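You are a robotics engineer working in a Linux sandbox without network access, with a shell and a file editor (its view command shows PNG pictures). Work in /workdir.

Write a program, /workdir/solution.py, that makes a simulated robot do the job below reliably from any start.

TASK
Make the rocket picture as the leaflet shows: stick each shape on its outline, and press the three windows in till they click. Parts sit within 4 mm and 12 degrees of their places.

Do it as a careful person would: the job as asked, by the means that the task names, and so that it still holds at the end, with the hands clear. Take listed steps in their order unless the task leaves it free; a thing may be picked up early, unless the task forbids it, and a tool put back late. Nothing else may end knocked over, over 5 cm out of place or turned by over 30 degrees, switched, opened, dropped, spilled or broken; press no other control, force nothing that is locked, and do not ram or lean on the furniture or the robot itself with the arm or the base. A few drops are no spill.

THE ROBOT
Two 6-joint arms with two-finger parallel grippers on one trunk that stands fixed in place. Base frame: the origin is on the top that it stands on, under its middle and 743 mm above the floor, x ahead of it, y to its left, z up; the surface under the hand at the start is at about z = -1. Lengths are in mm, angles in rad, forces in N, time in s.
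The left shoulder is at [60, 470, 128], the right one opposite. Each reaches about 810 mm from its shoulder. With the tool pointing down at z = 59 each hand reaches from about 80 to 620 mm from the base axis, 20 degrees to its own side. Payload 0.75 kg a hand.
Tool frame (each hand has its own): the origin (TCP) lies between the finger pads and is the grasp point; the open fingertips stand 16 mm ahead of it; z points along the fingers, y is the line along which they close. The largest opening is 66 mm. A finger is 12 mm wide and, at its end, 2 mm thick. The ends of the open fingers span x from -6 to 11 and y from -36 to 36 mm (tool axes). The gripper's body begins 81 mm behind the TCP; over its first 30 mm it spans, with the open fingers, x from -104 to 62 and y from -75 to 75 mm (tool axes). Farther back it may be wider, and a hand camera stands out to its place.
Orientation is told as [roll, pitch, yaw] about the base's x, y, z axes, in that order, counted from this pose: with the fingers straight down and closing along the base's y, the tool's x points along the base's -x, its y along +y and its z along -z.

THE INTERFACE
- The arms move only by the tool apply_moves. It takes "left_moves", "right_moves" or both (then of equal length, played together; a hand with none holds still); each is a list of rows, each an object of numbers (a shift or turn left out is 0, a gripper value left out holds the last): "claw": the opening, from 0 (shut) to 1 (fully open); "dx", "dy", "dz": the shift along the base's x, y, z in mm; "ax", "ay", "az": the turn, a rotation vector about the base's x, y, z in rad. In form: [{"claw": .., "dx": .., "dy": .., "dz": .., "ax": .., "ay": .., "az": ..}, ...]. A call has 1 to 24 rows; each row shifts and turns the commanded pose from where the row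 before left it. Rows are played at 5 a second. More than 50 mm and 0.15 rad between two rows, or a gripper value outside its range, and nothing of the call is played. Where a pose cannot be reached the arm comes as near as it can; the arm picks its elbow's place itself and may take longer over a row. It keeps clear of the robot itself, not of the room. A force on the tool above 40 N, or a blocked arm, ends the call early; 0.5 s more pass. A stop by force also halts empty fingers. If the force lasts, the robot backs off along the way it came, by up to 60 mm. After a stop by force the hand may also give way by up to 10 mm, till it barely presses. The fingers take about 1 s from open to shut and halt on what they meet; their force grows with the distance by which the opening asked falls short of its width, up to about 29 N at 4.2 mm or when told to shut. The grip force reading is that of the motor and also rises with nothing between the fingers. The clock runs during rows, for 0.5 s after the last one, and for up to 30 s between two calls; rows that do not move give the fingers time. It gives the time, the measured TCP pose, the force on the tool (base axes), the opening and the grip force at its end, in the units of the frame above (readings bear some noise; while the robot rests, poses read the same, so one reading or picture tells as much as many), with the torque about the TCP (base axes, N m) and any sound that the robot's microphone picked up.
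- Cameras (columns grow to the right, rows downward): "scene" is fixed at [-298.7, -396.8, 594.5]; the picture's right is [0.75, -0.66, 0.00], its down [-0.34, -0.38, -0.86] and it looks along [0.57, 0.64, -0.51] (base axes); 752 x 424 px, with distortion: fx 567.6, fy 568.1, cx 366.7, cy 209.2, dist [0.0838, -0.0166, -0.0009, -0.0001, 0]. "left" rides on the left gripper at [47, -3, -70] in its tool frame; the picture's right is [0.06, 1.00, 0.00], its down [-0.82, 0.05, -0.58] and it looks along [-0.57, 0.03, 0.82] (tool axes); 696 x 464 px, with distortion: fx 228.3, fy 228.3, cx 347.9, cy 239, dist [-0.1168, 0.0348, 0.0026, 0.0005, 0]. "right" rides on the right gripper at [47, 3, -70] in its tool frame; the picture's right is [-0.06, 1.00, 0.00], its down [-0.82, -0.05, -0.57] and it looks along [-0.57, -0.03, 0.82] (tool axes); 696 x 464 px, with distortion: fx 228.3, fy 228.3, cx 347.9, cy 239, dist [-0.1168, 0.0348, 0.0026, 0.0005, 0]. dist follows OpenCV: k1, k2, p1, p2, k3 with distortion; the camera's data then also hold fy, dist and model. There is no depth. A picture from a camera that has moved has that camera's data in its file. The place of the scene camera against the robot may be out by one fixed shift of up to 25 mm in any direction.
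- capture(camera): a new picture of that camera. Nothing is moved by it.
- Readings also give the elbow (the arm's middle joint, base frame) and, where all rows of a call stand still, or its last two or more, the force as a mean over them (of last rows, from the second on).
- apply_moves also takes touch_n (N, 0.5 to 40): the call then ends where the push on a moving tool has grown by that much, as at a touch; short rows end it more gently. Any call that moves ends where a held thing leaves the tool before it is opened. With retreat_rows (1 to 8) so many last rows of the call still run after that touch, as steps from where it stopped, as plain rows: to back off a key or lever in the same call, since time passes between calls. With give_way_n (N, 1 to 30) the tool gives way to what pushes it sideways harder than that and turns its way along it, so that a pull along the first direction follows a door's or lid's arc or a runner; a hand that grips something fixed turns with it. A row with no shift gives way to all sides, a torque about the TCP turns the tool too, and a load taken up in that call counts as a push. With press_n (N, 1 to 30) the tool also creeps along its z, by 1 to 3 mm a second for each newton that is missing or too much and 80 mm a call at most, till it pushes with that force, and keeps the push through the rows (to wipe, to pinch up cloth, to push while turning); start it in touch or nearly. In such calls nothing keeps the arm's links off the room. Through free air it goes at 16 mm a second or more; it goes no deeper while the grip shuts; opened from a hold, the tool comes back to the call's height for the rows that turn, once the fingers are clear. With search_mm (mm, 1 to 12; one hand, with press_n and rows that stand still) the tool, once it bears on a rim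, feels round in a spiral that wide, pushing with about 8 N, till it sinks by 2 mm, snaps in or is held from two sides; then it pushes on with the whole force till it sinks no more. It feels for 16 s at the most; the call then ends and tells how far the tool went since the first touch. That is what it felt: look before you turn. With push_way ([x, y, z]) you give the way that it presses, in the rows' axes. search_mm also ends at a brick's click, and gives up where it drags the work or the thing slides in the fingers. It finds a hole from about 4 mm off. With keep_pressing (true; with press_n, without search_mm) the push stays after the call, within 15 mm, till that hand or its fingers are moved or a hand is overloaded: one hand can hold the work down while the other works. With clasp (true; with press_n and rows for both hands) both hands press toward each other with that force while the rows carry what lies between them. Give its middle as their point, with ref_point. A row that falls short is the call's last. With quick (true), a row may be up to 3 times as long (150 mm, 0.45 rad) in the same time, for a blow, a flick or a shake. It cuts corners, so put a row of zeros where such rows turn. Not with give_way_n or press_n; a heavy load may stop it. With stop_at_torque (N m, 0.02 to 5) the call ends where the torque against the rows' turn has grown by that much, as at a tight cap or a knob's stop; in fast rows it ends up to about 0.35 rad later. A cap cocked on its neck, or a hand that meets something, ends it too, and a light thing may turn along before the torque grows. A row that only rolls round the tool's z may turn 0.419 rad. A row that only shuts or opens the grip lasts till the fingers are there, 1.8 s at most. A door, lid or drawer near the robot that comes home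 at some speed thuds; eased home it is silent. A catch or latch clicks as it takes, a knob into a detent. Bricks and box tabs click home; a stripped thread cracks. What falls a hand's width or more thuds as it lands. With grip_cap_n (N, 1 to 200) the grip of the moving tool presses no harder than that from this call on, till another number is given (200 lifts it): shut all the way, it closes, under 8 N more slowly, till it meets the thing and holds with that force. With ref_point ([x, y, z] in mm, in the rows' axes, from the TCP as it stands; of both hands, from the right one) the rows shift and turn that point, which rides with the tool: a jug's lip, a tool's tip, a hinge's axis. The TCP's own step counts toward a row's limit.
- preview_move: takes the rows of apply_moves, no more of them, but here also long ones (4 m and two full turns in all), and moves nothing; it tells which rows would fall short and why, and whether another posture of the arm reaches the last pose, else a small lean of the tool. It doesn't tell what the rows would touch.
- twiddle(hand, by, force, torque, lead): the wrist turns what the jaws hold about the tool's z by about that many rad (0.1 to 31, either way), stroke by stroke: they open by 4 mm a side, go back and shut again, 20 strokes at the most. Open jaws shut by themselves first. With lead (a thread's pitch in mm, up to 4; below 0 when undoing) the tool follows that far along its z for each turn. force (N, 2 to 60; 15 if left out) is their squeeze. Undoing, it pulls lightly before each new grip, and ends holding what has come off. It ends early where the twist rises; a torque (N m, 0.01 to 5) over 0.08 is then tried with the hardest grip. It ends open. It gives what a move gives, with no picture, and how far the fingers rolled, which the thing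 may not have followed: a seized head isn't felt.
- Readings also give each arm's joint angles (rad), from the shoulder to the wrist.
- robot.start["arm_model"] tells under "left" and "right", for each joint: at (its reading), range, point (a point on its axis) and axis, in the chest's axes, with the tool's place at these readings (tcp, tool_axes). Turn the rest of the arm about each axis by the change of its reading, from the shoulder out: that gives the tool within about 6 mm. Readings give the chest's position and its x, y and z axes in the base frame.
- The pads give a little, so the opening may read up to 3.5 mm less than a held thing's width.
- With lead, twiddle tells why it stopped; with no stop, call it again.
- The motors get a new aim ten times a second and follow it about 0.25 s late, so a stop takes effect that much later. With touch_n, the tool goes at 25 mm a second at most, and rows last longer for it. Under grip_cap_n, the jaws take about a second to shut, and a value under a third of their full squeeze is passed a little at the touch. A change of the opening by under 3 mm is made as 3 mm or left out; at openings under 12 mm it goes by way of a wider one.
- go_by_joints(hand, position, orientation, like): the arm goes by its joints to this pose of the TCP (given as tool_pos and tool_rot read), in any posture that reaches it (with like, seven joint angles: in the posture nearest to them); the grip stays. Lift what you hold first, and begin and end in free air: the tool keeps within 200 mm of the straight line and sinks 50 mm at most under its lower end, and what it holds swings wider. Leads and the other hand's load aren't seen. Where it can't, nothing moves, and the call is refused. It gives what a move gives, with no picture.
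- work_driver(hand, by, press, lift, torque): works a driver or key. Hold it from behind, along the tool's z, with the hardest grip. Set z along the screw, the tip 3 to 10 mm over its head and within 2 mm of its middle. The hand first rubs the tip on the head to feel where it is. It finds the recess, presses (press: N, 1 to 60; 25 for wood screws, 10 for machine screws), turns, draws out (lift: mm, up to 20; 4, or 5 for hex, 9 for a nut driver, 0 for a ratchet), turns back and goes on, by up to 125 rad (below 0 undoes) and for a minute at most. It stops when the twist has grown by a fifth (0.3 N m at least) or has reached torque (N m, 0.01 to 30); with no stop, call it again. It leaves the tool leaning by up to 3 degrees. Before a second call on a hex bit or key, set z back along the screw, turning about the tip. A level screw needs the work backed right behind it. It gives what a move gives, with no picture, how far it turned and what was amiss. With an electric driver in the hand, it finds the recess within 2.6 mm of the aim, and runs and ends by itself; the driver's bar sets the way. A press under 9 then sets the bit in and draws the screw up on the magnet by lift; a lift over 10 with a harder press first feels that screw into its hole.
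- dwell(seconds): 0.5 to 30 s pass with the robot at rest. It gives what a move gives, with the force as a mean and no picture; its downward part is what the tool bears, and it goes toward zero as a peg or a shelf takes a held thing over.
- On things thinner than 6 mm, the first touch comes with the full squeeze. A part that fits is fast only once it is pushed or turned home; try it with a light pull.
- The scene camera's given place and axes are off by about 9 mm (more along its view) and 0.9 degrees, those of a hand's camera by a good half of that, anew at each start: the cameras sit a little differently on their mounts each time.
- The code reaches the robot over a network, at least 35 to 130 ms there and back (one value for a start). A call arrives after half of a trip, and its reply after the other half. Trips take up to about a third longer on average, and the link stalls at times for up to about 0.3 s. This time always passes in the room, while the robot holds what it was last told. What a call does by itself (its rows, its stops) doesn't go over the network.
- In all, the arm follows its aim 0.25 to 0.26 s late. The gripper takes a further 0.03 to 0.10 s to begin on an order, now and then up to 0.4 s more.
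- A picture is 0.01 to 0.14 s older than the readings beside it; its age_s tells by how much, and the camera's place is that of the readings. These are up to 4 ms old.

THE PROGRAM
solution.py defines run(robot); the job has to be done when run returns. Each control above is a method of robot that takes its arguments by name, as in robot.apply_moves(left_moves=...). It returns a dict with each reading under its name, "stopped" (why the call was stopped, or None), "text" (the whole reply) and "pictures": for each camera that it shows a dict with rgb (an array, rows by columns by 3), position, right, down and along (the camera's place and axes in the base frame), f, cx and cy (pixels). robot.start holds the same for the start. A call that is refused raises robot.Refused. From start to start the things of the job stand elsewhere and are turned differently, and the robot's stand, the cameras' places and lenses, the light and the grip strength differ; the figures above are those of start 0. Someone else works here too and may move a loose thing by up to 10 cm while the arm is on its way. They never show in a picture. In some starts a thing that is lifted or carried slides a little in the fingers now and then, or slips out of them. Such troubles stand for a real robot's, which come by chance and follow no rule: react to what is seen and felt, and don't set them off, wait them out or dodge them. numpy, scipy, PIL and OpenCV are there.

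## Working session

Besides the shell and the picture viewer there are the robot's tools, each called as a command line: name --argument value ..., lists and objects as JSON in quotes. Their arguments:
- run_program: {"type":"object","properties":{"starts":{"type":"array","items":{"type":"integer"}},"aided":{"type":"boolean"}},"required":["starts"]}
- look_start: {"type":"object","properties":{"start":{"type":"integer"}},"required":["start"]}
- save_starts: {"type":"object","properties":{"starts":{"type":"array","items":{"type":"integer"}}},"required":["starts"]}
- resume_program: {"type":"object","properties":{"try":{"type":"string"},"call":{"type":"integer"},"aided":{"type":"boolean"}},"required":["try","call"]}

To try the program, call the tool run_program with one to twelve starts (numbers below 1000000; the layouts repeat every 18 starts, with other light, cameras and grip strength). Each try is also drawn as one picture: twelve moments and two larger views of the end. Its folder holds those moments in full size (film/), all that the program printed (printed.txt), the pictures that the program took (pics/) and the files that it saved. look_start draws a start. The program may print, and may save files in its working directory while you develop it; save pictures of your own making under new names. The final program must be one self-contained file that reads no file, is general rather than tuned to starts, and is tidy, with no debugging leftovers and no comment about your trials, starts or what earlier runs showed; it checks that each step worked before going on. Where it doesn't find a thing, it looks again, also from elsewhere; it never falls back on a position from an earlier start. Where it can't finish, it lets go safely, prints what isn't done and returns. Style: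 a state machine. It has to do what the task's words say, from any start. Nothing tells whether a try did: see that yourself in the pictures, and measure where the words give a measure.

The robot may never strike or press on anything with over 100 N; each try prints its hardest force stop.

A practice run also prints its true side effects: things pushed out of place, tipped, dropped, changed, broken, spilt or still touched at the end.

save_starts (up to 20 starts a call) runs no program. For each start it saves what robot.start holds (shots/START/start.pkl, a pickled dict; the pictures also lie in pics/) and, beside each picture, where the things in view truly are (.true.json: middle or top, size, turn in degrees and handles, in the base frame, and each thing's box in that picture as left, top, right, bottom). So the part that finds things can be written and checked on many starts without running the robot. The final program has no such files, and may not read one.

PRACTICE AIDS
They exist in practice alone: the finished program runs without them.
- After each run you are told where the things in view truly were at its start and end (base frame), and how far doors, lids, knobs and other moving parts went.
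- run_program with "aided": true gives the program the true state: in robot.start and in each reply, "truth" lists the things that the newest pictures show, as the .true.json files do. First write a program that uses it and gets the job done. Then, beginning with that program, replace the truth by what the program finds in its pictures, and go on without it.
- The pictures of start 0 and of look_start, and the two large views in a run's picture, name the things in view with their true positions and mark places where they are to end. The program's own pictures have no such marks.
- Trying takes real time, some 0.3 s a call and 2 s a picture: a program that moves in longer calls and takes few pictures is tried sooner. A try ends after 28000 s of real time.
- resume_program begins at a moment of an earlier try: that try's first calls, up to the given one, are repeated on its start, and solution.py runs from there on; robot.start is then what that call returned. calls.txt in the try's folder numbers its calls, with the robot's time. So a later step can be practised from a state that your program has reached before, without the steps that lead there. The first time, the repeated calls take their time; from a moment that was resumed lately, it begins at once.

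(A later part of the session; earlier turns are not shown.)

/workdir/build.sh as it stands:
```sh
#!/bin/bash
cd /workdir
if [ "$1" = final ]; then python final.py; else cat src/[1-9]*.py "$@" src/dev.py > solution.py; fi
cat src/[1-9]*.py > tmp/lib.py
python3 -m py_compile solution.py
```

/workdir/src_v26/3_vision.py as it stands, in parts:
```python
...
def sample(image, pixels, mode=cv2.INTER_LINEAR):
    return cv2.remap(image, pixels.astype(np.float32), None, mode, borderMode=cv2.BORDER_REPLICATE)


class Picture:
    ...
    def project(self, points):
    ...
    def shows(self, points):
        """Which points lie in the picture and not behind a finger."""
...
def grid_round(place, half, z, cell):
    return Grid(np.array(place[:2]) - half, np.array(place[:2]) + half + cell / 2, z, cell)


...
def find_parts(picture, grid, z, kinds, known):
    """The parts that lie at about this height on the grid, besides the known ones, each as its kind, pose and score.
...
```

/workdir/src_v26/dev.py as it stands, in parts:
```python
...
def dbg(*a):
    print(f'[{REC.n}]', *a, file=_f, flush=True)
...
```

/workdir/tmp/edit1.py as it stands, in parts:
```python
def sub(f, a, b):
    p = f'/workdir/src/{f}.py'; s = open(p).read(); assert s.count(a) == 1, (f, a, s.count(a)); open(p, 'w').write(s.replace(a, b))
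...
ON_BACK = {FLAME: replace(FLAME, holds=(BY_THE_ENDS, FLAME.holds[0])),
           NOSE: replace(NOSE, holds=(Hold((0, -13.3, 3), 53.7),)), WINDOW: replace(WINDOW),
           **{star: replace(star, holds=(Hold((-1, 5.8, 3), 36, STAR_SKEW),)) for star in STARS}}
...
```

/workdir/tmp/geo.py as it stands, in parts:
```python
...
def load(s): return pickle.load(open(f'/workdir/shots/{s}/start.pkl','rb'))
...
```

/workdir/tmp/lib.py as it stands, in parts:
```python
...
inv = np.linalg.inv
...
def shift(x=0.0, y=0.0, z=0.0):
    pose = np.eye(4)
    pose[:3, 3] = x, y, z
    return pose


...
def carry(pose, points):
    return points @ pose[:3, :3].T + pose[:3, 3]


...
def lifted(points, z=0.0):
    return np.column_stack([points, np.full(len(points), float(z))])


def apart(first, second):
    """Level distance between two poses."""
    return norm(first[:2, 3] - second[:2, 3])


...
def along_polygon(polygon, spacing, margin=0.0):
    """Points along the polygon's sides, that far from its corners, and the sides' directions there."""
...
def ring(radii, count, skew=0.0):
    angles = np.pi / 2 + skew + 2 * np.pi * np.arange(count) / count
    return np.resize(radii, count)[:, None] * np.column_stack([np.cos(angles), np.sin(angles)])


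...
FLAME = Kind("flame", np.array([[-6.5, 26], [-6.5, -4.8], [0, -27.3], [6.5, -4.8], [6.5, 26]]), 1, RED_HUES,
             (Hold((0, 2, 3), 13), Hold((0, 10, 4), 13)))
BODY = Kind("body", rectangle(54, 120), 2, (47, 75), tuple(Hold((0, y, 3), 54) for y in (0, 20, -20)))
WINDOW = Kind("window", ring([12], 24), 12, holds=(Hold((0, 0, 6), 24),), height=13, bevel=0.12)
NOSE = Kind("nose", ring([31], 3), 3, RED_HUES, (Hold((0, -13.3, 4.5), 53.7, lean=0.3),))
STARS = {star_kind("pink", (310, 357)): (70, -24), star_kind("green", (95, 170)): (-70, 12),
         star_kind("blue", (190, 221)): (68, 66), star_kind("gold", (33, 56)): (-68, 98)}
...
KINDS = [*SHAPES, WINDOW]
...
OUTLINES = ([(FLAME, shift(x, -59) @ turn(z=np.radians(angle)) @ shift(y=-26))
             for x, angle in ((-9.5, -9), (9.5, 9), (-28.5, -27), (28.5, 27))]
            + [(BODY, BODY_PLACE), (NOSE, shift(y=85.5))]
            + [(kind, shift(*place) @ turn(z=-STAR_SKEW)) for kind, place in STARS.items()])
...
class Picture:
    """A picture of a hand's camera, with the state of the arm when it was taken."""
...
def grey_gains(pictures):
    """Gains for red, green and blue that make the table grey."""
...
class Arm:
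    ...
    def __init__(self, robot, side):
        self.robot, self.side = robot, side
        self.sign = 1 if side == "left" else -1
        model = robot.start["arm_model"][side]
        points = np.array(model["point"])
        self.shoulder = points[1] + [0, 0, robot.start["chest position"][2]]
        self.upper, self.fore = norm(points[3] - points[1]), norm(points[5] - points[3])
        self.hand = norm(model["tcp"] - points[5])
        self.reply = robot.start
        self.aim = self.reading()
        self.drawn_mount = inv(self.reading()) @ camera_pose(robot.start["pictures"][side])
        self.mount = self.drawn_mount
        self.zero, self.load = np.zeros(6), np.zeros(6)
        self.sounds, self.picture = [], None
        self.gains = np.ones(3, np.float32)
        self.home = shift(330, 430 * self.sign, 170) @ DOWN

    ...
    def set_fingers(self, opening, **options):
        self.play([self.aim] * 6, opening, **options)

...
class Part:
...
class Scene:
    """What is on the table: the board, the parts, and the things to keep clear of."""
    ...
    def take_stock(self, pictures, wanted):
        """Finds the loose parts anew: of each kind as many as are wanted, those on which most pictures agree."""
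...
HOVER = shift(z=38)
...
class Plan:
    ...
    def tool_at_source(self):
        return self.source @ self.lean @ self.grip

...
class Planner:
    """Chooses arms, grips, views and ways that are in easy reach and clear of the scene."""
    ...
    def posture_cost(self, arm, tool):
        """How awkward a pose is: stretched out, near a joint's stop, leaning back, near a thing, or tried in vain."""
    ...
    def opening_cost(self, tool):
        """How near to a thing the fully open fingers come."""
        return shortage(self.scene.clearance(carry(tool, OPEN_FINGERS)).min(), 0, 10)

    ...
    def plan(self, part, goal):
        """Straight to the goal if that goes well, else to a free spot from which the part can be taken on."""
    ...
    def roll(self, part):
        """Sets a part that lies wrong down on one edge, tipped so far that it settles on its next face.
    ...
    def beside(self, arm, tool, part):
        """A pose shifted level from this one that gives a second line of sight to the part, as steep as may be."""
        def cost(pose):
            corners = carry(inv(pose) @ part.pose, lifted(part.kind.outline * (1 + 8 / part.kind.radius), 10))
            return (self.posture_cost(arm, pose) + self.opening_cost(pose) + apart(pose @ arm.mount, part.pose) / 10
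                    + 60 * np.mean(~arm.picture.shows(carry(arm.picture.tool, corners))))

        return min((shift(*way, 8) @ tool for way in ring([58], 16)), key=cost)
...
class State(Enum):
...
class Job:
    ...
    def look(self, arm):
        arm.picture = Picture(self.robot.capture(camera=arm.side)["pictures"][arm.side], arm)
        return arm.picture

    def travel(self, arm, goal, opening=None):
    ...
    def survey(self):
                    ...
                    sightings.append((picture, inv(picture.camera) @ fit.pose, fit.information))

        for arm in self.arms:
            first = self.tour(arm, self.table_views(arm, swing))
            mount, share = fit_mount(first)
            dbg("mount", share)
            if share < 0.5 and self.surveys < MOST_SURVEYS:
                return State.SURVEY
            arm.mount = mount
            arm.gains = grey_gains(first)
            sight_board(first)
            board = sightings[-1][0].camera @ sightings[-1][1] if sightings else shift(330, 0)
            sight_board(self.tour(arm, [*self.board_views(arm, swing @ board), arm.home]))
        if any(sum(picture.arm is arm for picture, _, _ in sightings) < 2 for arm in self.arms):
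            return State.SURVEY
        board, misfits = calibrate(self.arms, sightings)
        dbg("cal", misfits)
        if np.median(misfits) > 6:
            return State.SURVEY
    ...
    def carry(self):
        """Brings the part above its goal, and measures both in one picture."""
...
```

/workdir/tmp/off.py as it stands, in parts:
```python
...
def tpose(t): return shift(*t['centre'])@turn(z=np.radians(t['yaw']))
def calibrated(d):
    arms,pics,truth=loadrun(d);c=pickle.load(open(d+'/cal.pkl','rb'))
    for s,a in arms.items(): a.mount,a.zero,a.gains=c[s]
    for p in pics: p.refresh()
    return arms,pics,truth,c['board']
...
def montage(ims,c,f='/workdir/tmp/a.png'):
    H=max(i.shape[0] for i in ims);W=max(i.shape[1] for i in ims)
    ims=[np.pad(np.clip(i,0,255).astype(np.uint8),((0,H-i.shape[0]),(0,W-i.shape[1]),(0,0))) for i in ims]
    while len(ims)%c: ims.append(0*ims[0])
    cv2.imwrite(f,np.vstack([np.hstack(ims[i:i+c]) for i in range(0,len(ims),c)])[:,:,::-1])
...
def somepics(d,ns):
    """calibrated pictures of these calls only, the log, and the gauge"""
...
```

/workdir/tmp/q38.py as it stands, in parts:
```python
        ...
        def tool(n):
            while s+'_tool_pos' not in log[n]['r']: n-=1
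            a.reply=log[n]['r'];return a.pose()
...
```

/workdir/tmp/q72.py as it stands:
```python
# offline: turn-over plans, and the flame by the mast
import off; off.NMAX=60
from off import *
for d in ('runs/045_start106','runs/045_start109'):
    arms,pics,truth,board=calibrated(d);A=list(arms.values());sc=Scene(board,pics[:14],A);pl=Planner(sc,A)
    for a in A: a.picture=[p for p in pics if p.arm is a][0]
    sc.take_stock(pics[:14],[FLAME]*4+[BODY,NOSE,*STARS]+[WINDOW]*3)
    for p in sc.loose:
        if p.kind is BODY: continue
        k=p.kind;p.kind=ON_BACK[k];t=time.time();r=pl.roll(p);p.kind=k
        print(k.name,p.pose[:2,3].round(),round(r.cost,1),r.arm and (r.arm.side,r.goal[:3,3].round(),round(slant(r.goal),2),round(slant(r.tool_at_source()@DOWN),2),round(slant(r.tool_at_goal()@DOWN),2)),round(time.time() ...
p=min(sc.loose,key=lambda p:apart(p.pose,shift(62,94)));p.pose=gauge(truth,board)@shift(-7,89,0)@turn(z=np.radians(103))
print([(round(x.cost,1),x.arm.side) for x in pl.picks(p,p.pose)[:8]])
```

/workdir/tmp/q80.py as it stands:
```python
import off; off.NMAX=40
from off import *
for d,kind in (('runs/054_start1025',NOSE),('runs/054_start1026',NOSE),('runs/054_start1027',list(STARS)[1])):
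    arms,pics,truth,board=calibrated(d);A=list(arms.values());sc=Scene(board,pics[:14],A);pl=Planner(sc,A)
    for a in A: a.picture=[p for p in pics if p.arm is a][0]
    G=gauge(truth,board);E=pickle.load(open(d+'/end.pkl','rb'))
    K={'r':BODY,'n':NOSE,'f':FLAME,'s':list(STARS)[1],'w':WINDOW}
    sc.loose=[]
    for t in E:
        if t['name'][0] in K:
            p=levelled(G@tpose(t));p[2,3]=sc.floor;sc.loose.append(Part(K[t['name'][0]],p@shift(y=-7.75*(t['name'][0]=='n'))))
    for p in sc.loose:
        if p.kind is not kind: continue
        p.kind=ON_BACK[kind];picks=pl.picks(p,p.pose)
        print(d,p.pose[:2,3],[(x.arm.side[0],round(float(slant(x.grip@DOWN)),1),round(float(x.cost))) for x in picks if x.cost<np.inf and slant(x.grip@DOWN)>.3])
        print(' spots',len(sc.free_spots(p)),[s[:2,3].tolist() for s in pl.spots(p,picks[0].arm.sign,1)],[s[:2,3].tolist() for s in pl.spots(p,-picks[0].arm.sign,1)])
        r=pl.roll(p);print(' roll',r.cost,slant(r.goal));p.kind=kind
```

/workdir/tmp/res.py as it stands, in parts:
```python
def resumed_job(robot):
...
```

```bash
cd /workdir; cat > tmp/q82.py <<'EOF'
from off import *
ims=[]
for d,ns in (('runs/055_start1030',(555,561,581,594)),):
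    pics,log,G=somepics(d,set(ns))
    for n in ns:
        p=pics[n];t=[t for t in log[n]['r']['truth'] if t['name'][0]=='n'][0]
        g=G@tpose(t);z=g[2,3]-5
        F=find_parts(p,grid_round(g[:2,3],150,z+13,1.5),z,{NOSE},[])
        im=p.rgb.clip(0,255).astype(np.uint8).copy()
        for k,pose,s in F:
            spots = carry(pose, lifted(np.vstack([[0, 0], 0.7 * k.outline]), k.height))
            print(n,k in KINDS,s,p.shows(spots),cv2.cvtColor(sample(p.rgb, p.project(spots)[None]), cv2.COLOR_RGB2HSV)[0].tolist())
            for a in p.project(spots): cv2.circle(im,tuple(a.round().astype(int)),1,(0,255,0),-1)
        ims.append(im)
montage(ims,2)
EOF
python tmp/q82.py | cut -c1-400; sed -n '/^def shape_guesses/,/^def shows_colour/p' src/3_vision.py; sed -n '/^def match_shape/,/^def /p' src/3_vision.py
```

```text
555 False 0.8149310946464539 [ True  True  True  True] [[249.7615203857422, 0.028341053053736687, 259.38385009765625], [13.973416328430176, 0.6638388633728027, 253.0460662841797], [18.06026840209961, 0.5061171650886536, 253.1969757080078], [16.6949520111084, 0.5363826751708984, 252.40187072753906]]
561 True 0.5785766839981079 [False  True  True False] [[4.726152420043945, 0.12230665236711502, 34.0412483215332], [13.85849380493164, 0.647412896156311, 228.12266540527344], [13.5440673828125, 0.6467015743255615, 228.0458984375], [327.1549072265625, 0.08070828765630722, 32.73094940185547]]
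594 True 0.5776750445365906 [False False  True  True] [[326.6050720214844, 0.08005842566490173, 25.485977172851562], [316.8424072265625, 0.11626870930194855, 23.978723526000977], [13.768598556518555, 0.6460698843002319, 235.00595092773438], [14.151603698730469, 0.6237019300460815, 240.16812133789062]]
def shape_guesses(picture, kind, grid, plan, z):
    """Rough poses for the patches of the part's colour that have its size and shape, or hold it and a neighbour."""
    rgb, shown = plan
    _, _, stats, middles = cv2.connectedComponentsWithStats((coloured(rgb, kind.hues) & shown).astype(np.uint8))
    sizes = stats[1:, cv2.CC_STAT_AREA] * grid.cell ** 2 / kind.area
    matches = [match_shape(picture, kind, grid.place(middle), z, kind.radius * max(0.6, size / 2))
               for middle, size in zip(middles[1:], sizes) if 0.5 < size < 4]
    return [(pose, score) for pose, score in matches if score > 0.55]


def disc_guesses(grid, plan, z):
    """Rough poses for the grey patches that are brighter, pinker or bluer than the ground all round a window's rim."""
    rgb, shown = plan
    levels = np.log(cv2.GaussianBlur(rgb, (0, 0), 1) + 5)
    levels = levels @ np.array([[10, 22, -3], [0, -44, 0], [0, 22, 3]], np.float32)
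    cells = np.stack(np.meshgrid(np.arange(rgb.shape[1]), np.arange(rgb.shape[0])), -1).astype(np.float32)
    score, top = 0, [levels[..., 0]] * 4
    for way in ring([1 / grid.cell], 16).astype(np.float32):
        inner, outer = sample(levels, cells + 9 * way), sample(levels, cells + 14.5 * way)
        top.append(inner[..., 0].copy())
        inner[..., 0] = np.minimum(inner[..., 0], levels[..., 0])
        score += np.clip((inner - outer).max(2), -1, 1) / 16
    score = (score - 0.2 * np.std(top, 0)) * (shown & (rgb.min(2) > np.maximum(0.82 * rgb.max(2), 70)))
    peaks = (score > 0.72) & (score == cv2.dilate(score, np.ones((11, 11))))
    return [(shift(*grid.points[row, column, :2], z), score[row, column]) for row, column in np.argwhere(peaks)]


def fit_part(picture, kind, guess, spread, reaches=(6, 4, 3, 2), others=(), shaded=False, swell=1e-3):
    spread = np.array(spread) * [1, 1, 1, 1, 1, 1e-3 if kind.upright is WINDOW else 1]
    return fit_pose(picture, lambda pose: part_marks(picture, kind, pose, shaded), guess, spread, reaches,
                    others=others, swell=swell)


def fit_tilted(picture, kind, fit, others=()):
    """Tries whether a part that fits badly lies aslant."""
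    middle, tilts = shift(z=kind.height / 2), ring([0.2, 0.6], 12) if kind is WINDOW else ring([0.18], 4)
    tilted = [fit_part(picture, kind, fit.pose @ middle @ turn(*tilt) @ inv(middle), [3, 3, 3, 0.1, 0.1, 0.1],
                       (4, 3, 2, 2), others) for tilt in tilts]
    return max([fit] + tilted, key=lambda each: each.share + 0.2 * (each is fit))


def fit_guess(picture, kind, guess):
    """Fits a part from a rough pose, in which a flame may point the wrong way."""
    reach = max(2, round(800 / norm(guess[:3, 3] - picture.camera[:3, 3])))

    def attempt(shaded):
        return max((fit_part(picture, kind, guess @ turn(z=angle), [5, 5, 2, 0.02, 0.02, 0.2],
                             (reach, max(2, reach // 2), 2, 2), shaded=shaded)
                    for angle in ((0, np.pi) if kind.symmetry == 1 else (0,))), key=Fit.merit)

    fit = attempt(False)
    if fit.share < 0.78:
        fit = fit_tilted(picture, kind, fit)
    if fit.share < 0.7 or slant(fit.pose) > 0.05 or kind is WINDOW:
        fit = max(fit, attempt(True), key=Fit.merit)
    return fit


def shows_colour(picture, kind, pose):
def match_shape(picture, kind, place, z, reach):
    """The pose near a place at which the part's silhouette best covers its colour, and how well (1 at most)."""
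    cell, matches = kind.radius / 20, []
    window, wide = (grid_round(place, cells * cell, z + kind.height, cell) for cells in (40, 40 + round(reach / cell)))
    rgb, shown = picture.from_above(wide)
    votes = np.dstack([np.where(mask, 1, -1) * shown for mask in colour_masks(kind, rgb)]).astype(np.float32)
    for angle in np.arange(0, 2 * np.pi / kind.symmetry, min(0.14, 8 / kind.radius)):
        inside = silhouette(kind, angle, picture.camera[:3, 3], window)
        border = cv2.dilate(inside, np.ones((9, 9))) - inside
        pattern = np.dstack([inside / inside.sum(), -(border / border.sum())]).astype(np.float32) / 2
        _, score, _, corner = cv2.minMaxLoc(cv2.matchTemplate(votes, pattern, cv2.TM_CCORR))
        matches.append((score, angle, *wide.place(np.array(corner) + 40)))
    score, angle, x, y = max(matches)
    return shift(x, y, z) @ turn(z=angle), score


def shape_guesses(picture, kind, grid, plan, z):
```

View /workdir/tmp/a.png

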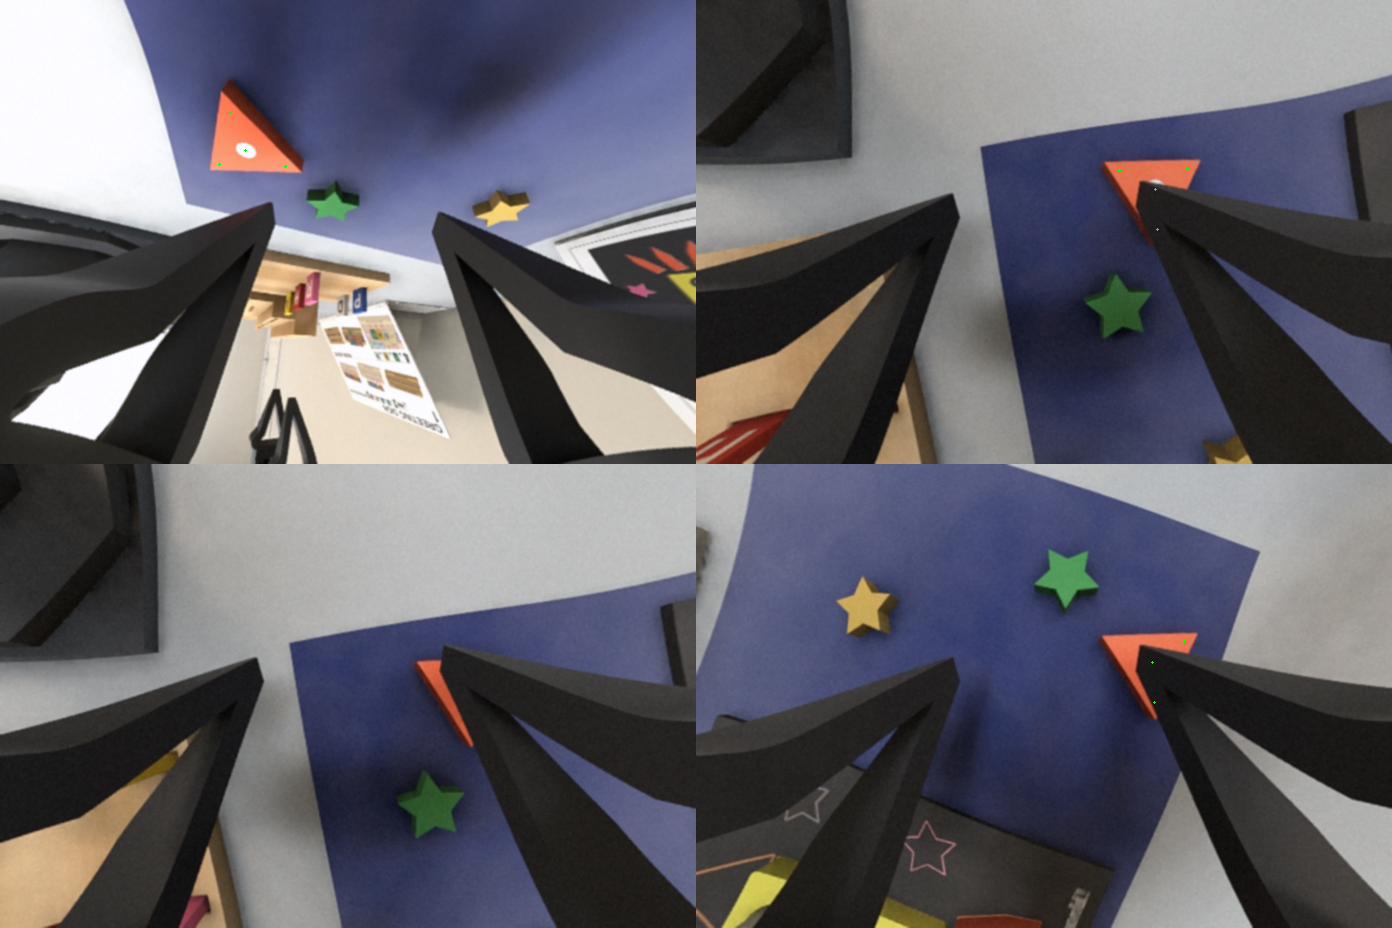

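```bash
cd /workdir/tmp && cat > ed84.py <<'EOF'
from edit1 import sub
sub('6_plan', '''        def cost(pose):
            corners = carry(inv(pose) @ part.pose, lifted(part.kind.outline * (1 + 8 / part.kind.radius), 10))
            return (self.posture_cost(arm, pose) + self.opening_cost(pose) + apart(pose @ arm.mount, part.pose) / 10
                    + 60 * np.mean(~arm.picture.shows(carry(arm.picture.tool, corners))))
''', '''        spots = lifted(np.vstack([[0, 0], part.kind.outline * (1 + 8 / part.kind.radius)]), 10)

        def cost(pose):
            hidden = ~arm.picture.shows(carry(arm.picture.tool @ inv(pose) @ part.pose, spots))
            return (self.posture_cost(arm, pose) + self.opening_cost(pose) + apart(pose @ arm.mount, part.pose) / 10
                    + 30 * hidden[0] + 60 * hidden[1:].mean())
''')
EOF
python ed84.py; cd ..; sed -n '/^class Picture/,/^def /p' src/3_vision.py | head -90; cat tmp/mkres.py; grep -n "INS FIN" -c /dev/null; grep -B3 -A3 "FIND_BOARD" runs/055_start1028/dbg.txt | head -30 | cut -c1-120
```

```text
class Picture:
    """A picture of a hand's camera, with the state of the arm when it was taken."""

    def __init__(self, data, arm):
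        self.data, self.arm = data, arm
        self.raw = cv2.GaussianBlur(np.asarray(data["rgb"], np.float32), (0, 0), 0.7)
        self.read_joints = arm.inverse(camera_pose(data) @ inv(arm.drawn_mount))
        self.opening = float(arm.read("opening"))
        self.refresh()

    def refresh(self):
        """Takes over the arm's present calibration."""
        self.rgb = self.raw * self.arm.gains
        self.tool = self.arm.forward(self.read_joints + self.arm.zero)
        self.camera = self.tool @ self.arm.mount

    def project(self, points):
        local = (points - self.camera[:3, 3]) @ self.camera[:3, :3]
        depth = np.maximum(local[..., 2], 1e-3)
        x, y = np.clip(local[..., 0] / depth, -3, 3), np.clip(local[..., 1] / depth, -3, 3)
        k1, k2, p1, p2, k3 = self.data.get("dist", np.zeros(5))
        square = x * x + y * y
        radial = 1 + square * (k1 + square * (k2 + square * k3))
        across = x * radial + 2 * p1 * x * y + p2 * (square + 2 * x * x)
        down = y * radial + 2 * p2 * x * y + p1 * (square + 2 * y * y)
        return np.stack([self.data["f"] * across + self.data["cx"],
                         self.data.get("fy", self.data["f"]) * down + self.data["cy"]], -1)

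    def frames(self, pixels):
        return ((pixels > 3) & (pixels < np.array(self.raw.shape[1::-1]) - 4)).all(-1)

    def shows(self, points):
        """Which points lie in the picture and not behind a finger."""
        shown = self.frames(self.project(points))
        rays = carry(inv(self.tool), points[shown]) - self.arm.mount[:3, 3]
        free = np.ones(len(rays), bool)
        for mirror in ([1, 1, 1], [1, -1, 1]):
            eye = self.arm.mount[:3, 3] * mirror - [0, self.opening / 2, 0]
            for solid in FINGER_SOLIDS:
                rate = solid[:, :3] @ (rays * mirror).T + 1e-9
                entry = (solid[:, 3] - solid[:, :3] @ eye)[:, None] / rate
                free &= np.where(rate < 0, entry, 0).max(0) >= np.where(rate > 0, entry, 1).min(0)
        shown[shown] = free
        return shown

    def from_above(self, grid):
        """The picture as it lies on the grid's plane, and where it shows that plane."""
        return sample(self.rgb, self.project(grid.points)), self.shows(grid.points)

    def without(self, parts):
        """The picture with these parts, each a kind and a pose, blacked out."""
        rest = copy(self)
        rest.rgb = self.rgb.copy()
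        for kind, pose in parts:
            for z in np.linspace(0, kind.height, 5):
                corners = self.project(carry(pose, lifted(kind.outline, z)))
                if self.frames(corners).any():
                    cv2.fillPoly(rest.rgb, [corners.round().astype(np.int32)], 0)
                    cv2.polylines(rest.rgb, [corners.round().astype(np.int32)], True, 0, 2)
        return rest


class Grid:
    """A level raster: its columns run along x and its rows along y."""

    def __init__(self, low, high, z, cell):
        self.low, self.cell = np.array(low, float), cell
        x, y = np.meshgrid(np.arange(low[0], high[0], cell), np.arange(low[1], high[1], cell))
        self.points = np.stack([x, y, np.full(x.shape, float(z))], -1)

    def place(self, cells):
        return self.low + np.array(cells) * self.cell


def grid_round(place, half, z, cell):
"""mkres.py rundir > prelude for resumed experiments: resumed_job(robot) gives a calibrated Job"""
import sys;import off;off.NMAX=60
from off import *
d=sys.argv[1];arms,pics,truth,board=calibrated(d);A=list(arms.values());sc=Scene(board,pics[:14],A)
L=lambda a:'np.array(%r)'%(np.asarray(a).round(6).tolist(),)
print('\ndef resumed_job(robot):')
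print("    for s in ('left','right'): robot.start.setdefault('pictures',{})[s]=robot.capture(camera=s)['pictures'][s]")
print("    robot.start['arm_model']=%r"%(A[0].robot.start['arm_model'],))
print("    robot.start.update({k:v for k,v in robot.dwell(seconds=0.5).items() if k!='pictures'})")
print("    job=Job(robot)")
for i,a in enumerate(A): print(f"    a=job.arms[{i}];a.mount={L(a.mount)};a.drawn_mount={L(a.drawn_mount)};a.zero={L(a.zero)};a.gains={L(a.gains)}.astype(np.float32);a.anchor()")
print(f"    sc=job.scene=Scene.__new__(Scene);sc.board={L(board)};sc.floor={float(sc.floor)};sc.mat={L(sc.mat)};sc.ahead={L(sc.ahead)};sc.loose=[];sc.stuck=[];sc.windows=[]")
print("    sc.blocks=["+','.join(f'({L(p)},{i},{t})' for p,i,t in sc.blocks)+"]")
print(f"    job.planner=Planner(sc,job.arms);job.G={L(gauge(truth,board))}")
print("    return job")
print("def tpose(t): return shift(*t['centre'])@turn(z=np.radians(t['yaw']))")
0
[83] INSPECT flame
[85]   travel [ 0.12 -2.15  0.95 -0.41 -0.01  0.28]
[86]   seen gold star BACK [-1.68  1.56 -1.84  0.39  0.44 -0.4 ] 0.84
[86] FIND_BOARD flame
[87]   travel [ 0.93  0.23  2.66  0.21 -0.02 -0.09]
[88]   board [ 0.29 -1.48 -1.03 -0.11 -0.04  0.  ] 587 1.0
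[88] LOOK_ROUND flame
--
[92] INSPECT flame
[94]   travel [ 1.29 -0.31  0.4  -0.33 -0.08 -0.13]
[95]   seen gold star BACK [-0.03  0.36  1.82  0.18  0.28 -0.17] 0.82
[95] FIND_BOARD flame
[96]   travel [-0.28  1.25  0.41  0.21 -0.02  0.09]
[97]   board [-0.15 -0.16  0.01 -0.1  -0.05 -0.  ] 585 0.99
[97] LOOK_ROUND flame
--
[106] INSPECT flame
[108]   travel [-1.91 -1.39 -0.9  -0.36  0.07  0.11]
[109]   seen gold star BACK [-1.88  2.95 -1.8   0.36  0.39 -0.2 ] 0.84
[109] FIND_BOARD flame
[110]   travel [ 0.07 -0.58  1.83  0.29  0.06 -0.06]
[111]   board [-0.03  0.08  0.14 -0.11 -0.02  0.01] 586 1.0
[111] LOOK_ROUND flame
```

```bash
cd /workdir/tmp && grep -n "\.picture\b" ../src/[1-7]*.py; cat > ed85.py <<'EOF'
from edit1 import sub
sub('7_job', '''        arm.picture = Picture(self.robot.capture(camera=arm.side)["pictures"][arm.side], arm)
        return arm.picture
''', '''        return Picture(self.robot.capture(camera=arm.side)["pictures"][arm.side], arm)
''')
sub('7_job', '''            arm.mount = mount
            arm.gains = grey_gains(first)
''', '''            arm.mount, arm.gains, arm.open_view = mount, grey_gains(first), first[0]
''')
sub('6_plan', 'hidden = ~arm.picture.shows(carry(arm.picture.tool @', 'hidden = ~arm.open_view.shows(carry(arm.open_view.tool @')
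sub('4_arm', '''        self.sounds, self.picture = [], None
''', '''        self.sounds = []
        self.open_view = None  # A picture with the fingers open, which tells what they hide.
''')
EOF
python ed85.py; cd ..; cat > tmp/q83.py <<'EOF'
import off; off.NMAX=60
from off import *
def old(self, arm, tool, part):
    def cost(pose):
        corners = carry(inv(pose) @ part.pose, lifted(part.kind.outline * (1 + 8 / part.kind.radius), 10))
        return (self.posture_cost(arm, pose) + self.opening_cost(pose) + apart(pose @ arm.mount, part.pose) / 10
                + 60 * np.mean(~arm.open_view.shows(carry(arm.open_view.tool, corners))))
    return min((shift(*way, 8) @ tool for way in ring([58], 16)), key=cost)
def hid(arm,pose,p):
    pts=lifted(np.vstack([along_polygon(p.kind.outline*s,3)[0] for s in(.3,.65,1)]),10)
    return round(float(np.mean(~arm.open_view.shows(carry(arm.open_view.tool@inv(pose)@p.pose,pts)))),2),round(float(apart(pose@arm.mount,p.pose)))
for d in sorted(glob.glob('runs/055*'))+sorted(glob.glob('runs/054*')):
    arms,pics,truth,board=calibrated(d);A=list(arms.values());sc=Scene(board,pics[:14],A);pl=Planner(sc,A)
    for a in A: a.open_view=[p for p in pics if p.arm is a][0]
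    sc.take_stock(pics[:14],[FLAME]*4+[BODY,NOSE,*STARS]+[WINDOW]*3);o=[]
    for p in sc.loose:
      for back in range(1+(p.kind is NOSE)):
        if back: p.kind=ON_BACK[NOSE]
        r=pl.roll(p) if back else pl.plan(p,board@next((q for k,q in OUTLINES if k is p.kind),shift()));h=HOVER@r.tool_at_source()
        a,b=old(pl,r.arm,h,p),pl.beside(r.arm,h,p)
        if apart(a,b)>1 or hid(r.arm,b,p)[0]>.1: o.append((p.kind.name+'*'*back,hid(r.arm,a,p),hid(r.arm,b,p)))
    print(d,o)
EOF
timeout 550 python tmp/q83.py
```

```text
../src/4_arm.py:38:        self.sounds, self.picture = [], None
../src/6_plan.py:228:            hidden = ~arm.picture.shows(carry(arm.picture.tool @ inv(pose) @ part.pose, spots))
../src/7_job.py:83:        arm.picture = Picture(self.robot.capture(camera=arm.side)["pictures"][arm.side], arm)
../src/7_job.py:84:        return arm.picture
runs/055_start1028 [('body', (0.23, 86), (0.18, 91)), ('nose*', (0.6, 55), (0.19, 56))]
runs/055_start1029 [('body', (0.22, 87), (0.22, 87))]
runs/055_start1030 [('body', (0.17, 95), (0.17, 95))]
runs/055_start1031 [('body', (0.16, 97), (0.16, 97))]
runs/054_start1025 [('body', (0.16, 92), (0.16, 92)), ('nose*', (0.62, 54), (0.19, 56))]
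runs/054_start1026 [('body', (0.2, 92), (0.2, 94))]
runs/054_start1027 [('body', (0.21, 80), (0.21, 80))]
```

```bash
cd /workdir; sed -i 's/a.picture=/a.open_view=/' tmp/q72.py tmp/q80.py; ./build.sh tmp/e41.py
```

```text
(no output)
```

run_program --starts '[1030,1032,1033]' --aided true

```text
start 1030: the program ran to its end; ended at 1915 s after 855 calls; force stops 0; side effects: none; picture: runs/056_start1030/film.png
truly, at the start (base frame, mm): picture board middle [279.0, 55.0, -6.0], turned -83.0 degrees; rocket body middle [331.0, 262.0, -3.0], turned 10.0 degrees; nose cone middle [376.0, -240.0, -3.0], turned 6.0 degrees; flame shape middle [86.0, 296.0, -4.0], turned 121.0 degrees; flame shape middle [206.0, 384.0, -5.0], turned 68.0 degrees; flame shape middle [40.0, 82.0, -5.0], turned -154.0 degrees; flame shape middle [420.0, -137.0, -3.0], turned -3.0 degrees; star shape middle [366.0, -134.0, -3.0], turned -77.0 degrees; star shape middle [325.0, 380.0, -3.0], turned 176.0 degrees; star shape middle [262.0, -202.0, -3.0], turned 97.0 degrees; star shape middle [236.0, 265.0, -3.0], turned -46.0 degrees; window disc middle [392.0, -84.0, -2.0], turned -173.0 degrees; window disc middle [186.0, -99.0, -2.0], turned 39.0 degrees; window disc middle [295.0, -85.0, -2.0], turned -100.0 degrees; leaflet middle [548.0, 88.0, 123.0], turned -83.0 degrees; letter tile middle [319.0, -347.0, 17.0], turned -83.0 degrees
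truly, at the end (base frame, mm): picture board middle [275.0, 58.0, -6.0], turned -82.0 degrees; rocket body middle [282.0, 60.0, 1.0], turned 97.0 degrees; nose cone middle [369.0, 72.0, 1.0], turned -82.0 degrees; flame shape middle [192.0, 34.0, 1.0], turned -73.0 degrees; flame shape middle [188.0, 60.0, 1.0], turned -91.0 degrees; flame shape middle [188.0, 86.0, 1.0], turned -109.0 degrees; flame shape middle [198.0, 7.0, 1.0], turned -55.0 degrees; star shape middle [363.0, 141.0, 1.0], turned -11.0 degrees; star shape middle [347.0, 0.0, 1.0], turned 134.0 degrees; star shape middle [278.0, 125.0, 1.0], turned -154.0 degrees; star shape middle [261.0, -13.0, 1.0], turned -10.0 degrees; window disc middle [320.0, 65.0, 8.0], turned 67.0 degrees; window disc middle [282.0, 60.0, 8.0], turned -76.0 degrees; window disc middle [245.0, 55.0, 8.0], turned -59.0 degrees; letter tile middle [327.0, -408.0, 17.0], turned -83.0 degrees; letter tile middle [334.0, -470.0, 17.0], turned -83.0 degrees
[('nose', 180), ('flam', 90), ('star', 180), ('wind', 180)]
JUDGE 13/13 r1.3/1 n1.9/0 f1.6/0 f1.3/0 f0.5/0 f1.3/0 s0.3/1 s2.1/0 s2.4/0 s0.3/0 w0.8/14 w1.3/14 w1.2/14

start 1032: the program ran to its end; ended at 1829 s after 822 calls; force stops 0; side effects: none; picture: runs/056_start1032/film.png
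truly, at the start (base frame, mm): picture board middle [346.0, 97.0, -2.0], turned -97.0 degrees; rocket body middle [436.0, 366.0, 1.0], turned 34.0 degrees; nose cone middle [257.0, -225.0, 0.0], turned -44.0 degrees; flame shape middle [126.0, 152.0, -1.0], turned 139.0 degrees; flame shape middle [69.0, 185.0, -1.0], turned -157.0 degrees; flame shape middle [388.0, -62.0, 1.0], turned -177.0 degrees; flame shape middle [375.0, -248.0, -1.0], turned 110.0 degrees; star shape middle [118.0, -78.0, -1.0], turned -135.0 degrees; star shape middle [279.0, 358.0, 1.0], turned 99.0 degrees; star shape middle [128.0, 51.0, -1.0], turned -44.0 degrees; star shape middle [82.0, 265.0, -1.0], turned -147.0 degrees; window disc middle [333.0, 212.0, 2.0], turned 74.0 degrees; window disc middle [361.0, 262.0, 2.0], turned 57.0 degrees; window disc middle [338.0, -115.0, 2.0], turned 126.0 degrees; letter tile middle [203.0, -291.0, 21.0], turned -97.0 degrees; letter tile middle [287.0, -302.0, 21.0], turned -97.0 degrees
truly, at the end (base frame, mm): picture board middle [342.0, 101.0, -2.0], turned -97.0 degrees; rocket body middle [348.0, 101.0, 5.0], turned 83.0 degrees; nose cone middle [436.0, 90.0, 5.0], turned -97.0 degrees; flame shape middle [255.0, 100.0, 5.0], turned -89.0 degrees; flame shape middle [260.0, 125.0, 5.0], turned -107.0 degrees; flame shape middle [254.0, 71.0, 5.0], turned -70.0 degrees; flame shape middle [264.0, 153.0, 5.0], turned -124.0 degrees; star shape middle [446.0, 156.0, 5.0], turned 119.0 degrees; star shape middle [397.0, 25.0, 5.0], turned 118.0 degrees; star shape middle [365.0, 169.0, 5.0], turned -98.0 degrees; star shape middle [310.0, 38.0, 5.0], turned -25.0 degrees; window disc middle [310.0, 106.0, 12.0], turned 8.0 degrees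; window disc middle [385.0, 96.0, 12.0], turned 96.0 degrees; window disc middle [348.0, 101.0, 12.0], turned -29.0 degrees; letter tile middle [360.0, -404.0, 21.0], turned -97.0 degrees; letter tile middle [272.0, -425.0, 21.0], turned -97.0 degrees
[]
JUDGE 13/13 r2.2/0 n1.5/0 f2.5/1 f0.4/1 f1.5/0 f2.4/0 s0.3/0 s0.7/1 s0.8/1 s2.0/0 w2.6/14 w2.7/14 w2.2/14

start 1033: the program ran to its end; ended at 1945 s after 878 calls; force stops 0; side effects: none; picture: runs/056_start1033/film.png
truly, at the start (base frame, mm): picture board middle [329.0, 65.0, 2.0], turned -83.0 degrees; rocket body middle [318.0, 277.0, 5.0], turned -74.0 degrees; nose cone middle [167.0, -144.0, 4.0], turned -26.0 degrees; flame shape middle [422.0, 304.0, 5.0], turned -169.0 degrees; flame shape middle [206.0, 205.0, 5.0], turned 141.0 degrees; flame shape middle [311.0, -170.0, 5.0], turned 102.0 degrees; flame shape middle [255.0, -106.0, 5.0], turned -144.0 degrees; star shape middle [387.0, -150.0, 5.0], turned 58.0 degrees; star shape middle [360.0, 366.0, 5.0], turned 60.0 degrees; star shape middle [418.0, -258.0, 5.0], turned -114.0 degrees; star shape middle [212.0, 344.0, 5.0], turned -76.0 degrees; window disc middle [142.0, 119.0, 5.0], turned 126.0 degrees; window disc middle [360.0, -88.0, 7.0], turned 25.0 degrees; window disc middle [77.0, 21.0, 5.0], turned -4.0 degrees; letter tile middle [370.0, -336.0, 26.0], turned -83.0 degrees; letter tile middle [286.0, -347.0, 26.0], turned -83.0 degrees
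truly, at the end (base frame, mm): picture board middle [326.0, 64.0, 2.0], turned -82.0 degrees; rocket body middle [333.0, 63.0, 9.0], turned 97.0 degrees; nose cone middle [409.0, 67.0, 9.0], turned 157.0 degrees; flame shape middle [237.0, 93.0, 9.0], turned -110.0 degrees; flame shape middle [239.0, 67.0, 9.0], turned -92.0 degrees; flame shape middle [243.0, 39.0, 9.0], turned -73.0 degrees; flame shape middle [249.0, 13.0, 9.0], turned -55.0 degrees; star shape middle [412.0, 146.0, 9.0], turned 61.0 degrees; star shape middle [401.0, 3.0, 9.0], turned -154.0 degrees; star shape middle [330.0, 132.0, 9.0], turned -154.0 degrees; star shape middle [312.0, -9.0, 9.0], turned -82.0 degrees; window disc middle [295.0, 58.0, 17.0], turned 164.0 degrees; window disc middle [333.0, 63.0, 17.0], turned 53.0 degrees; window disc middle [370.0, 68.0, 17.0], turned -117.0 degrees; letter tile middle [293.0, -409.0, 26.0], turned -83.0 degrees; letter tile middle [301.0, -470.0, 26.0], turned -83.0 degrees
[('nose', 180), ('flam', 90), ('star', 180), ('wind', 180)]
JUDGE 13/13 r2.3/1 n2.2/1 f2.1/1 f1.8/1 f1.1/0 f1.3/0 s0.1/1 s1.4/0 s1.7/0 s1.9/0 w2.2/15 w2.3/15 w2.9/15
```

```bash
cd /workdir; cp -r src src_v27; cat > tmp/seq.sh <<'EOF'
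for d in runs/$1*; do echo $d; grep -E "^\[[0-9]+\] [A-Z_]+ " $d/dbg.txt | awk '{k=$3; if(k!=p) printf " |%s: ", k; p=k; printf "%s ", substr($2,1,3)}' | sed 's/INS PIC LIF CAR STI CHE TIC CHO/ok/g; s/INS PIC LIF CAR INS CHE PRE TIC CHO/ok/g; s/INS PIC LIF CAR/take/g' | cut -c1-1000; echo; done
EOF
sh tmp/seq.sh 056; ./build.sh
```

```text
runs/056_start1030
 |None: SUR CHO  |flame: take LAY TUR LOO CHO  |window: RES  |flame: take LAY TIP LOO CHO  |blue: RES  |flame: take LAY TIP LOO CHO  |nose: RES  |flame: INS CHO take LAY LOO CHO RES SEA CHO take STI CHE CHO ok ok ok take LAY LOO CHO take LAY LOO CHO take LAY LOO CHO ok  |body: ok  |window: ok take INS CHE PRE CHO INS CHO take LAY LOO CHO ok take LAY TUR LOO CHO ok  |nose: take LAY TIP LOO CHO take STI CHE CHO take STI CHE CHO ok  |pink: ok  |green: ok  |blue: take LAY TIP LOO CHO ok  |gold: take STI CHE CHO ok  |None: REV WIT 

runs/056_start1032
 |None: SUR CHO  |flame: take LAY TUR LOO CHO  |window: RES  |flame: take LAY TIP LOO CHO  |pink: RES  |flame: take LAY TIP LOO CHO  |nose: RES  |flame: take LAY LOO CHO take LAY LOO CHO RES SEA CHO ok ok take LAY CHO ok INS CHO take LAY LOO CHO take LAY LOO CHO take LAY LOO CHO take LAY LOO CHO take STI CHE CHO ok  |body: ok  |window: take INS CHE PRE CHO INS CHO take LAY LOO CHO ok ok take LAY TUR LOO CHO ok  |nose: take LAY TIP LOO CHO ok  |pink: take LAY TIP LOO CHO ok  |green: ok  |blue: ok  |gold: ok  |None: REV WIT 

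runs/056_start1033
 |None: SUR CHO  |flame: take LAY TUR LOO CHO  |window: RES  |flame: take LAY TIP LOO CHO  |green: RES  |flame: take LAY LOO CHO take LAY LOO CHO take LAY TIP LOO CHO  |nose: RES  |flame: INS CHO take LAY LOO CHO RES SEA CHO ok take STI CHE CHO ok ok INS CHO take LAY LOO CHO take LAY LOO CHO take LAY LOO CHO ok  |body: take STI CHE CHO take STI CHE CHO ok  |window: ok take INS CHE PRE CHO INS CHO take LAY TUR LOO CHO ok ok  |nose: take LAY TIP LOO CHO take STI CHE CHO ok  |pink: ok  |green: take LAY TIP LOO CHO ok  |blue: ok  |gold: take LAY CHO ok  |None: REV WIT 
```

run_program --starts '[109,106]' --aided true

```text
start 109: the program ran to its end; ended at 946 s after 421 calls; force stops 0; side effects: none; picture: runs/057_start109/film.png
truly, at the start (base frame, mm): picture board middle [356.0, 1.0, 3.0], turned -96.0 degrees; rocket body middle [248.0, 293.0, 6.0], turned -125.0 degrees; nose cone middle [428.0, -254.0, 6.0], turned 138.0 degrees; flame shape middle [473.0, 174.0, 6.0], turned -13.0 degrees; flame shape middle [62.0, 94.0, 5.0], turned 102.0 degrees; flame shape middle [299.0, -323.0, 6.0], turned 14.0 degrees; flame shape middle [324.0, -162.0, 6.0], turned 160.0 degrees; star shape middle [289.0, -240.0, 6.0], turned -92.0 degrees; star shape middle [146.0, 37.0, 5.0], turned -26.0 degrees; star shape middle [379.0, -166.0, 6.0], turned -139.0 degrees; star shape middle [350.0, 145.0, 6.0], turned 84.0 degrees; window disc middle [234.0, -158.0, 8.0], turned -167.0 degrees; window disc middle [155.0, -30.0, 6.0], turned -83.0 degrees; window disc middle [435.0, -168.0, 8.0], turned -27.0 degrees; letter tile middle [301.0, -398.0, 27.0], turned -96.0 degrees; letter tile middle [217.0, -389.0, 27.0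], turned -96.0 degrees
truly, at the end (base frame, mm): picture board middle [351.0, 3.0, 3.0], turned -96.0 degrees; rocket body middle [357.0, 2.0, 10.0], turned -96.0 degrees; nose cone middle [432.0, -13.0, 10.0], turned 144.0 degrees; flame shape middle [266.0, -2.0, 10.0], turned -88.0 degrees; flame shape middle [265.0, -29.0, 10.0], turned -70.0 degrees; flame shape middle [274.0, 53.0, 10.0], turned -123.0 degrees; flame shape middle [267.0, 25.0, 10.0], turned -105.0 degrees; star shape middle [456.0, 61.0, 10.0], turned -24.0 degrees; star shape middle [408.0, -71.0, 10.0], turned 48.0 degrees; star shape middle [371.0, 70.0, 10.0], turned -96.0 degrees; star shape middle [321.0, -63.0, 10.0], turned -96.0 degrees; window disc middle [319.0, 6.0, 18.0], turned -173.0 degrees; window disc middle [357.0, 2.0, 18.0], turned -89.0 degrees; window disc middle [395.0, -2.0, 18.0], turned 177.0 degrees; letter tile middle [294.0, -460.0, 27.0], turned -96.0 degrees; letter tile middle [301.0, -398.0, 27.0], turned -96.0 degrees
JUDGE 13/13 r2.0/0 n1.0/0 f0.7/1 f0.5/1 f1.4/0 f1.3/0 s1.1/0 s0.7/0 s1.6/0 s1.4/0 w2.2/15 w2.0/15 w1.8/15

start 106: the program ran to its end; ended at 1031 s after 468 calls; force stops 0; side effects: none; picture: runs/057_start106/film.png
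truly, at the start (base frame, mm): picture board middle [288.0, 66.0, -1.0], turned -77.0 degrees; rocket body middle [-15.0, 268.0, 0.0], turned -12.0 degrees; nose cone middle [373.0, -106.0, 2.0], turned -154.0 degrees; flame shape middle [186.0, 277.0, 2.0], turned -145.0 degrees; flame shape middle [294.0, 280.0, 2.0], turned 51.0 degrees; flame shape middle [37.0, 129.0, 0.0], turned 56.0 degrees; flame shape middle [92.0, -97.0, 0.0], turned -116.0 degrees; star shape middle [342.0, -192.0, 2.0], turned -130.0 degrees; star shape middle [190.0, 184.0, 2.0], turned -39.0 degrees; star shape middle [236.0, -137.0, 2.0], turned -178.0 degrees; star shape middle [124.0, 283.0, 2.0], turned -161.0 degrees; window disc middle [392.0, -277.0, 2.0], turned -58.0 degrees; window disc middle [477.0, -169.0, 3.0], turned 70.0 degrees; window disc middle [73.0, 10.0, 2.0], turned -6.0 degrees; letter tile middle [368.0, -329.0, 22.0], turned -77.0 degrees; leaflet middle [561.0, 132.0, 128.0], turned -77.0 degrees
truly, at the end (base frame, mm): picture board middle [289.0, 66.0, -1.0], turned -77.0 degrees; rocket body middle [296.0, 68.0, 6.0], turned 102.0 degrees; nose cone middle [372.0, 79.0, 6.0], turned 163.0 degrees; flame shape middle [203.0, 60.0, 6.0], turned -86.0 degrees; flame shape middle [209.0, 33.0, 6.0], turned -68.0 degrees; flame shape middle [218.0, 9.0, 6.0], turned -50.0 degrees; flame shape middle [201.0, 87.0, 6.0], turned -104.0 degrees; star shape middle [369.0, 155.0, 6.0], turned -6.0 degrees; star shape middle [370.0, 12.0, 6.0], turned -149.0 degrees; star shape middle [284.0, 136.0, 6.0], turned 67.0 degrees; star shape middle [281.0, -7.0, 6.0], turned -149.0 degrees; window disc middle [259.0, 60.0, 14.0], turned -166.0 degrees; window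 disc middle [296.0, 68.0, 14.0], turned 82.0 degrees; window disc middle [333.0, 76.0, 14.0], turned -114.0 degrees; letter tile middle [299.0, -408.0, 22.0], turned -77.0 degrees; letter tile middle [313.0, -468.0, 22.0], turned -77.0 degrees
JUDGE 13/13 r0.8/1 n2.3/0 f0.5/0 f0.9/0 f0.8/0 f1.1/0 s1.2/1 s1.1/0 s1.8/0 s2.5/0 w1.1/15 w0.8/15 w0.9/15
```

```bash
cd /workdir; sh tmp/seq.sh 057; python - <<'EOF'
import pickle
for s in (109,106):
    L=pickle.load(open(f'runs/057_start{s}/log.pkl','rb'));seen=set()
    for l in L:
        for t in l['r'].get('truth',[]):
            if t['name'][0]=='f' and t['centre'][0]<100 and t['centre'][2]<8:
                k=(round(t['centre'][0]/10),round(t['centre'][1]/10))
                if k not in seen: seen.add(k);print(s,l['n'],t['centre'])
EOF
sed -n 112,122p runs/044_start109/calls.txt | cut -c1-140; ls tmp/e3[5-9].py; cat tmp/e37.py | tail -20 | cut -c1-200
```

```text
runs/057_start106
 |None: SUR CHO  |flame: ok ok take STI CHE CHO ok ok  |body: ok  |window: ok ok ok  |nose: take LAY CHO ok  |pink: ok  |green: ok  |blue: ok  |gold: take STI CHE CHO ok  |None: REV WIT 

runs/057_start109
 |None: SUR CHO  |flame: ok ok ok ok  |body: ok  |window: ok ok ok  |nose: ok  |pink: ok  |green: ok  |blue: ok  |gold: ok  |None: REV WIT 

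109 0 [62.0, 94.0, 5.0]
106 0 [37.0, 129.0, 0.0]
106 0 [92.0, -97.0, 0.0]
112 265.6 s apply_moves
113 270.6 s apply_moves
114 270.6 s capture
115 276.4 s apply_moves
116 279.6 s apply_moves
117 279.6 s capture
118 280.9 s go_by_joints
119 287.1 s apply_moves
120 287.8 s apply_moves
121 287.9 s capture
122 290.9 s apply_movesls: cannot access 'tmp/e3[5-9].py': No such file or directory
cat: tmp/e37.py: No such file or directory
```

```bash
cd /workdir; ls -t tmp/*.py | head -30 | tr '\n' ' '; python tmp/mkres.py runs/057_start109 > tmp/e42.py; cat >> tmp/e42.py <<'EOF'
def run(robot):
    job = resumed_job(robot); sc = job.scene
    T = robot.capture(camera='scene')['truth']
    for st in job.steps[:4]:
        for t in T:
            if t['name'][0] == 'f' and apart(job.G @ tpose(t), sc.board @ st.place) < 12:
                st.part = Part(FLAME, st.place); sc.stuck.append(st.part)
    print([st.part is not None for st in job.steps[:4]])
    job.steps = job.steps[:4]; job.step = job.steps[0]
    for a in job.arms:
        a.set_fingers(66); a.open_view = job.look(a)
    job.arm = max(job.arms, key=lambda a: apart(a.pose(), a.home))
    job.survey = lambda: State.SEARCH
    job.run()
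EOF
./build.sh tmp/e42.py
```

```text
tmp/lib.py tmp/q80.py tmp/q72.py tmp/q83.py tmp/ed85.py tmp/ed84.py tmp/q82.py tmp/e41.py tmp/q81.py tmp/ed83.py tmp/ed82.py tmp/ed81.py tmp/q73.py tmp/ed80.py tmp/q74.py tmp/edit2.py tmp/e40.py tmp/edit1.py tmp/q71.py tmp/q70.py tmp/tilts.py tmp/p2.py tmp/exp_prev.py tmp/p1.py tmp/judge_final.py tmp/q69.py tmp/q68.py tmp/e31.py tmp/off.py tmp/q67.py 
```

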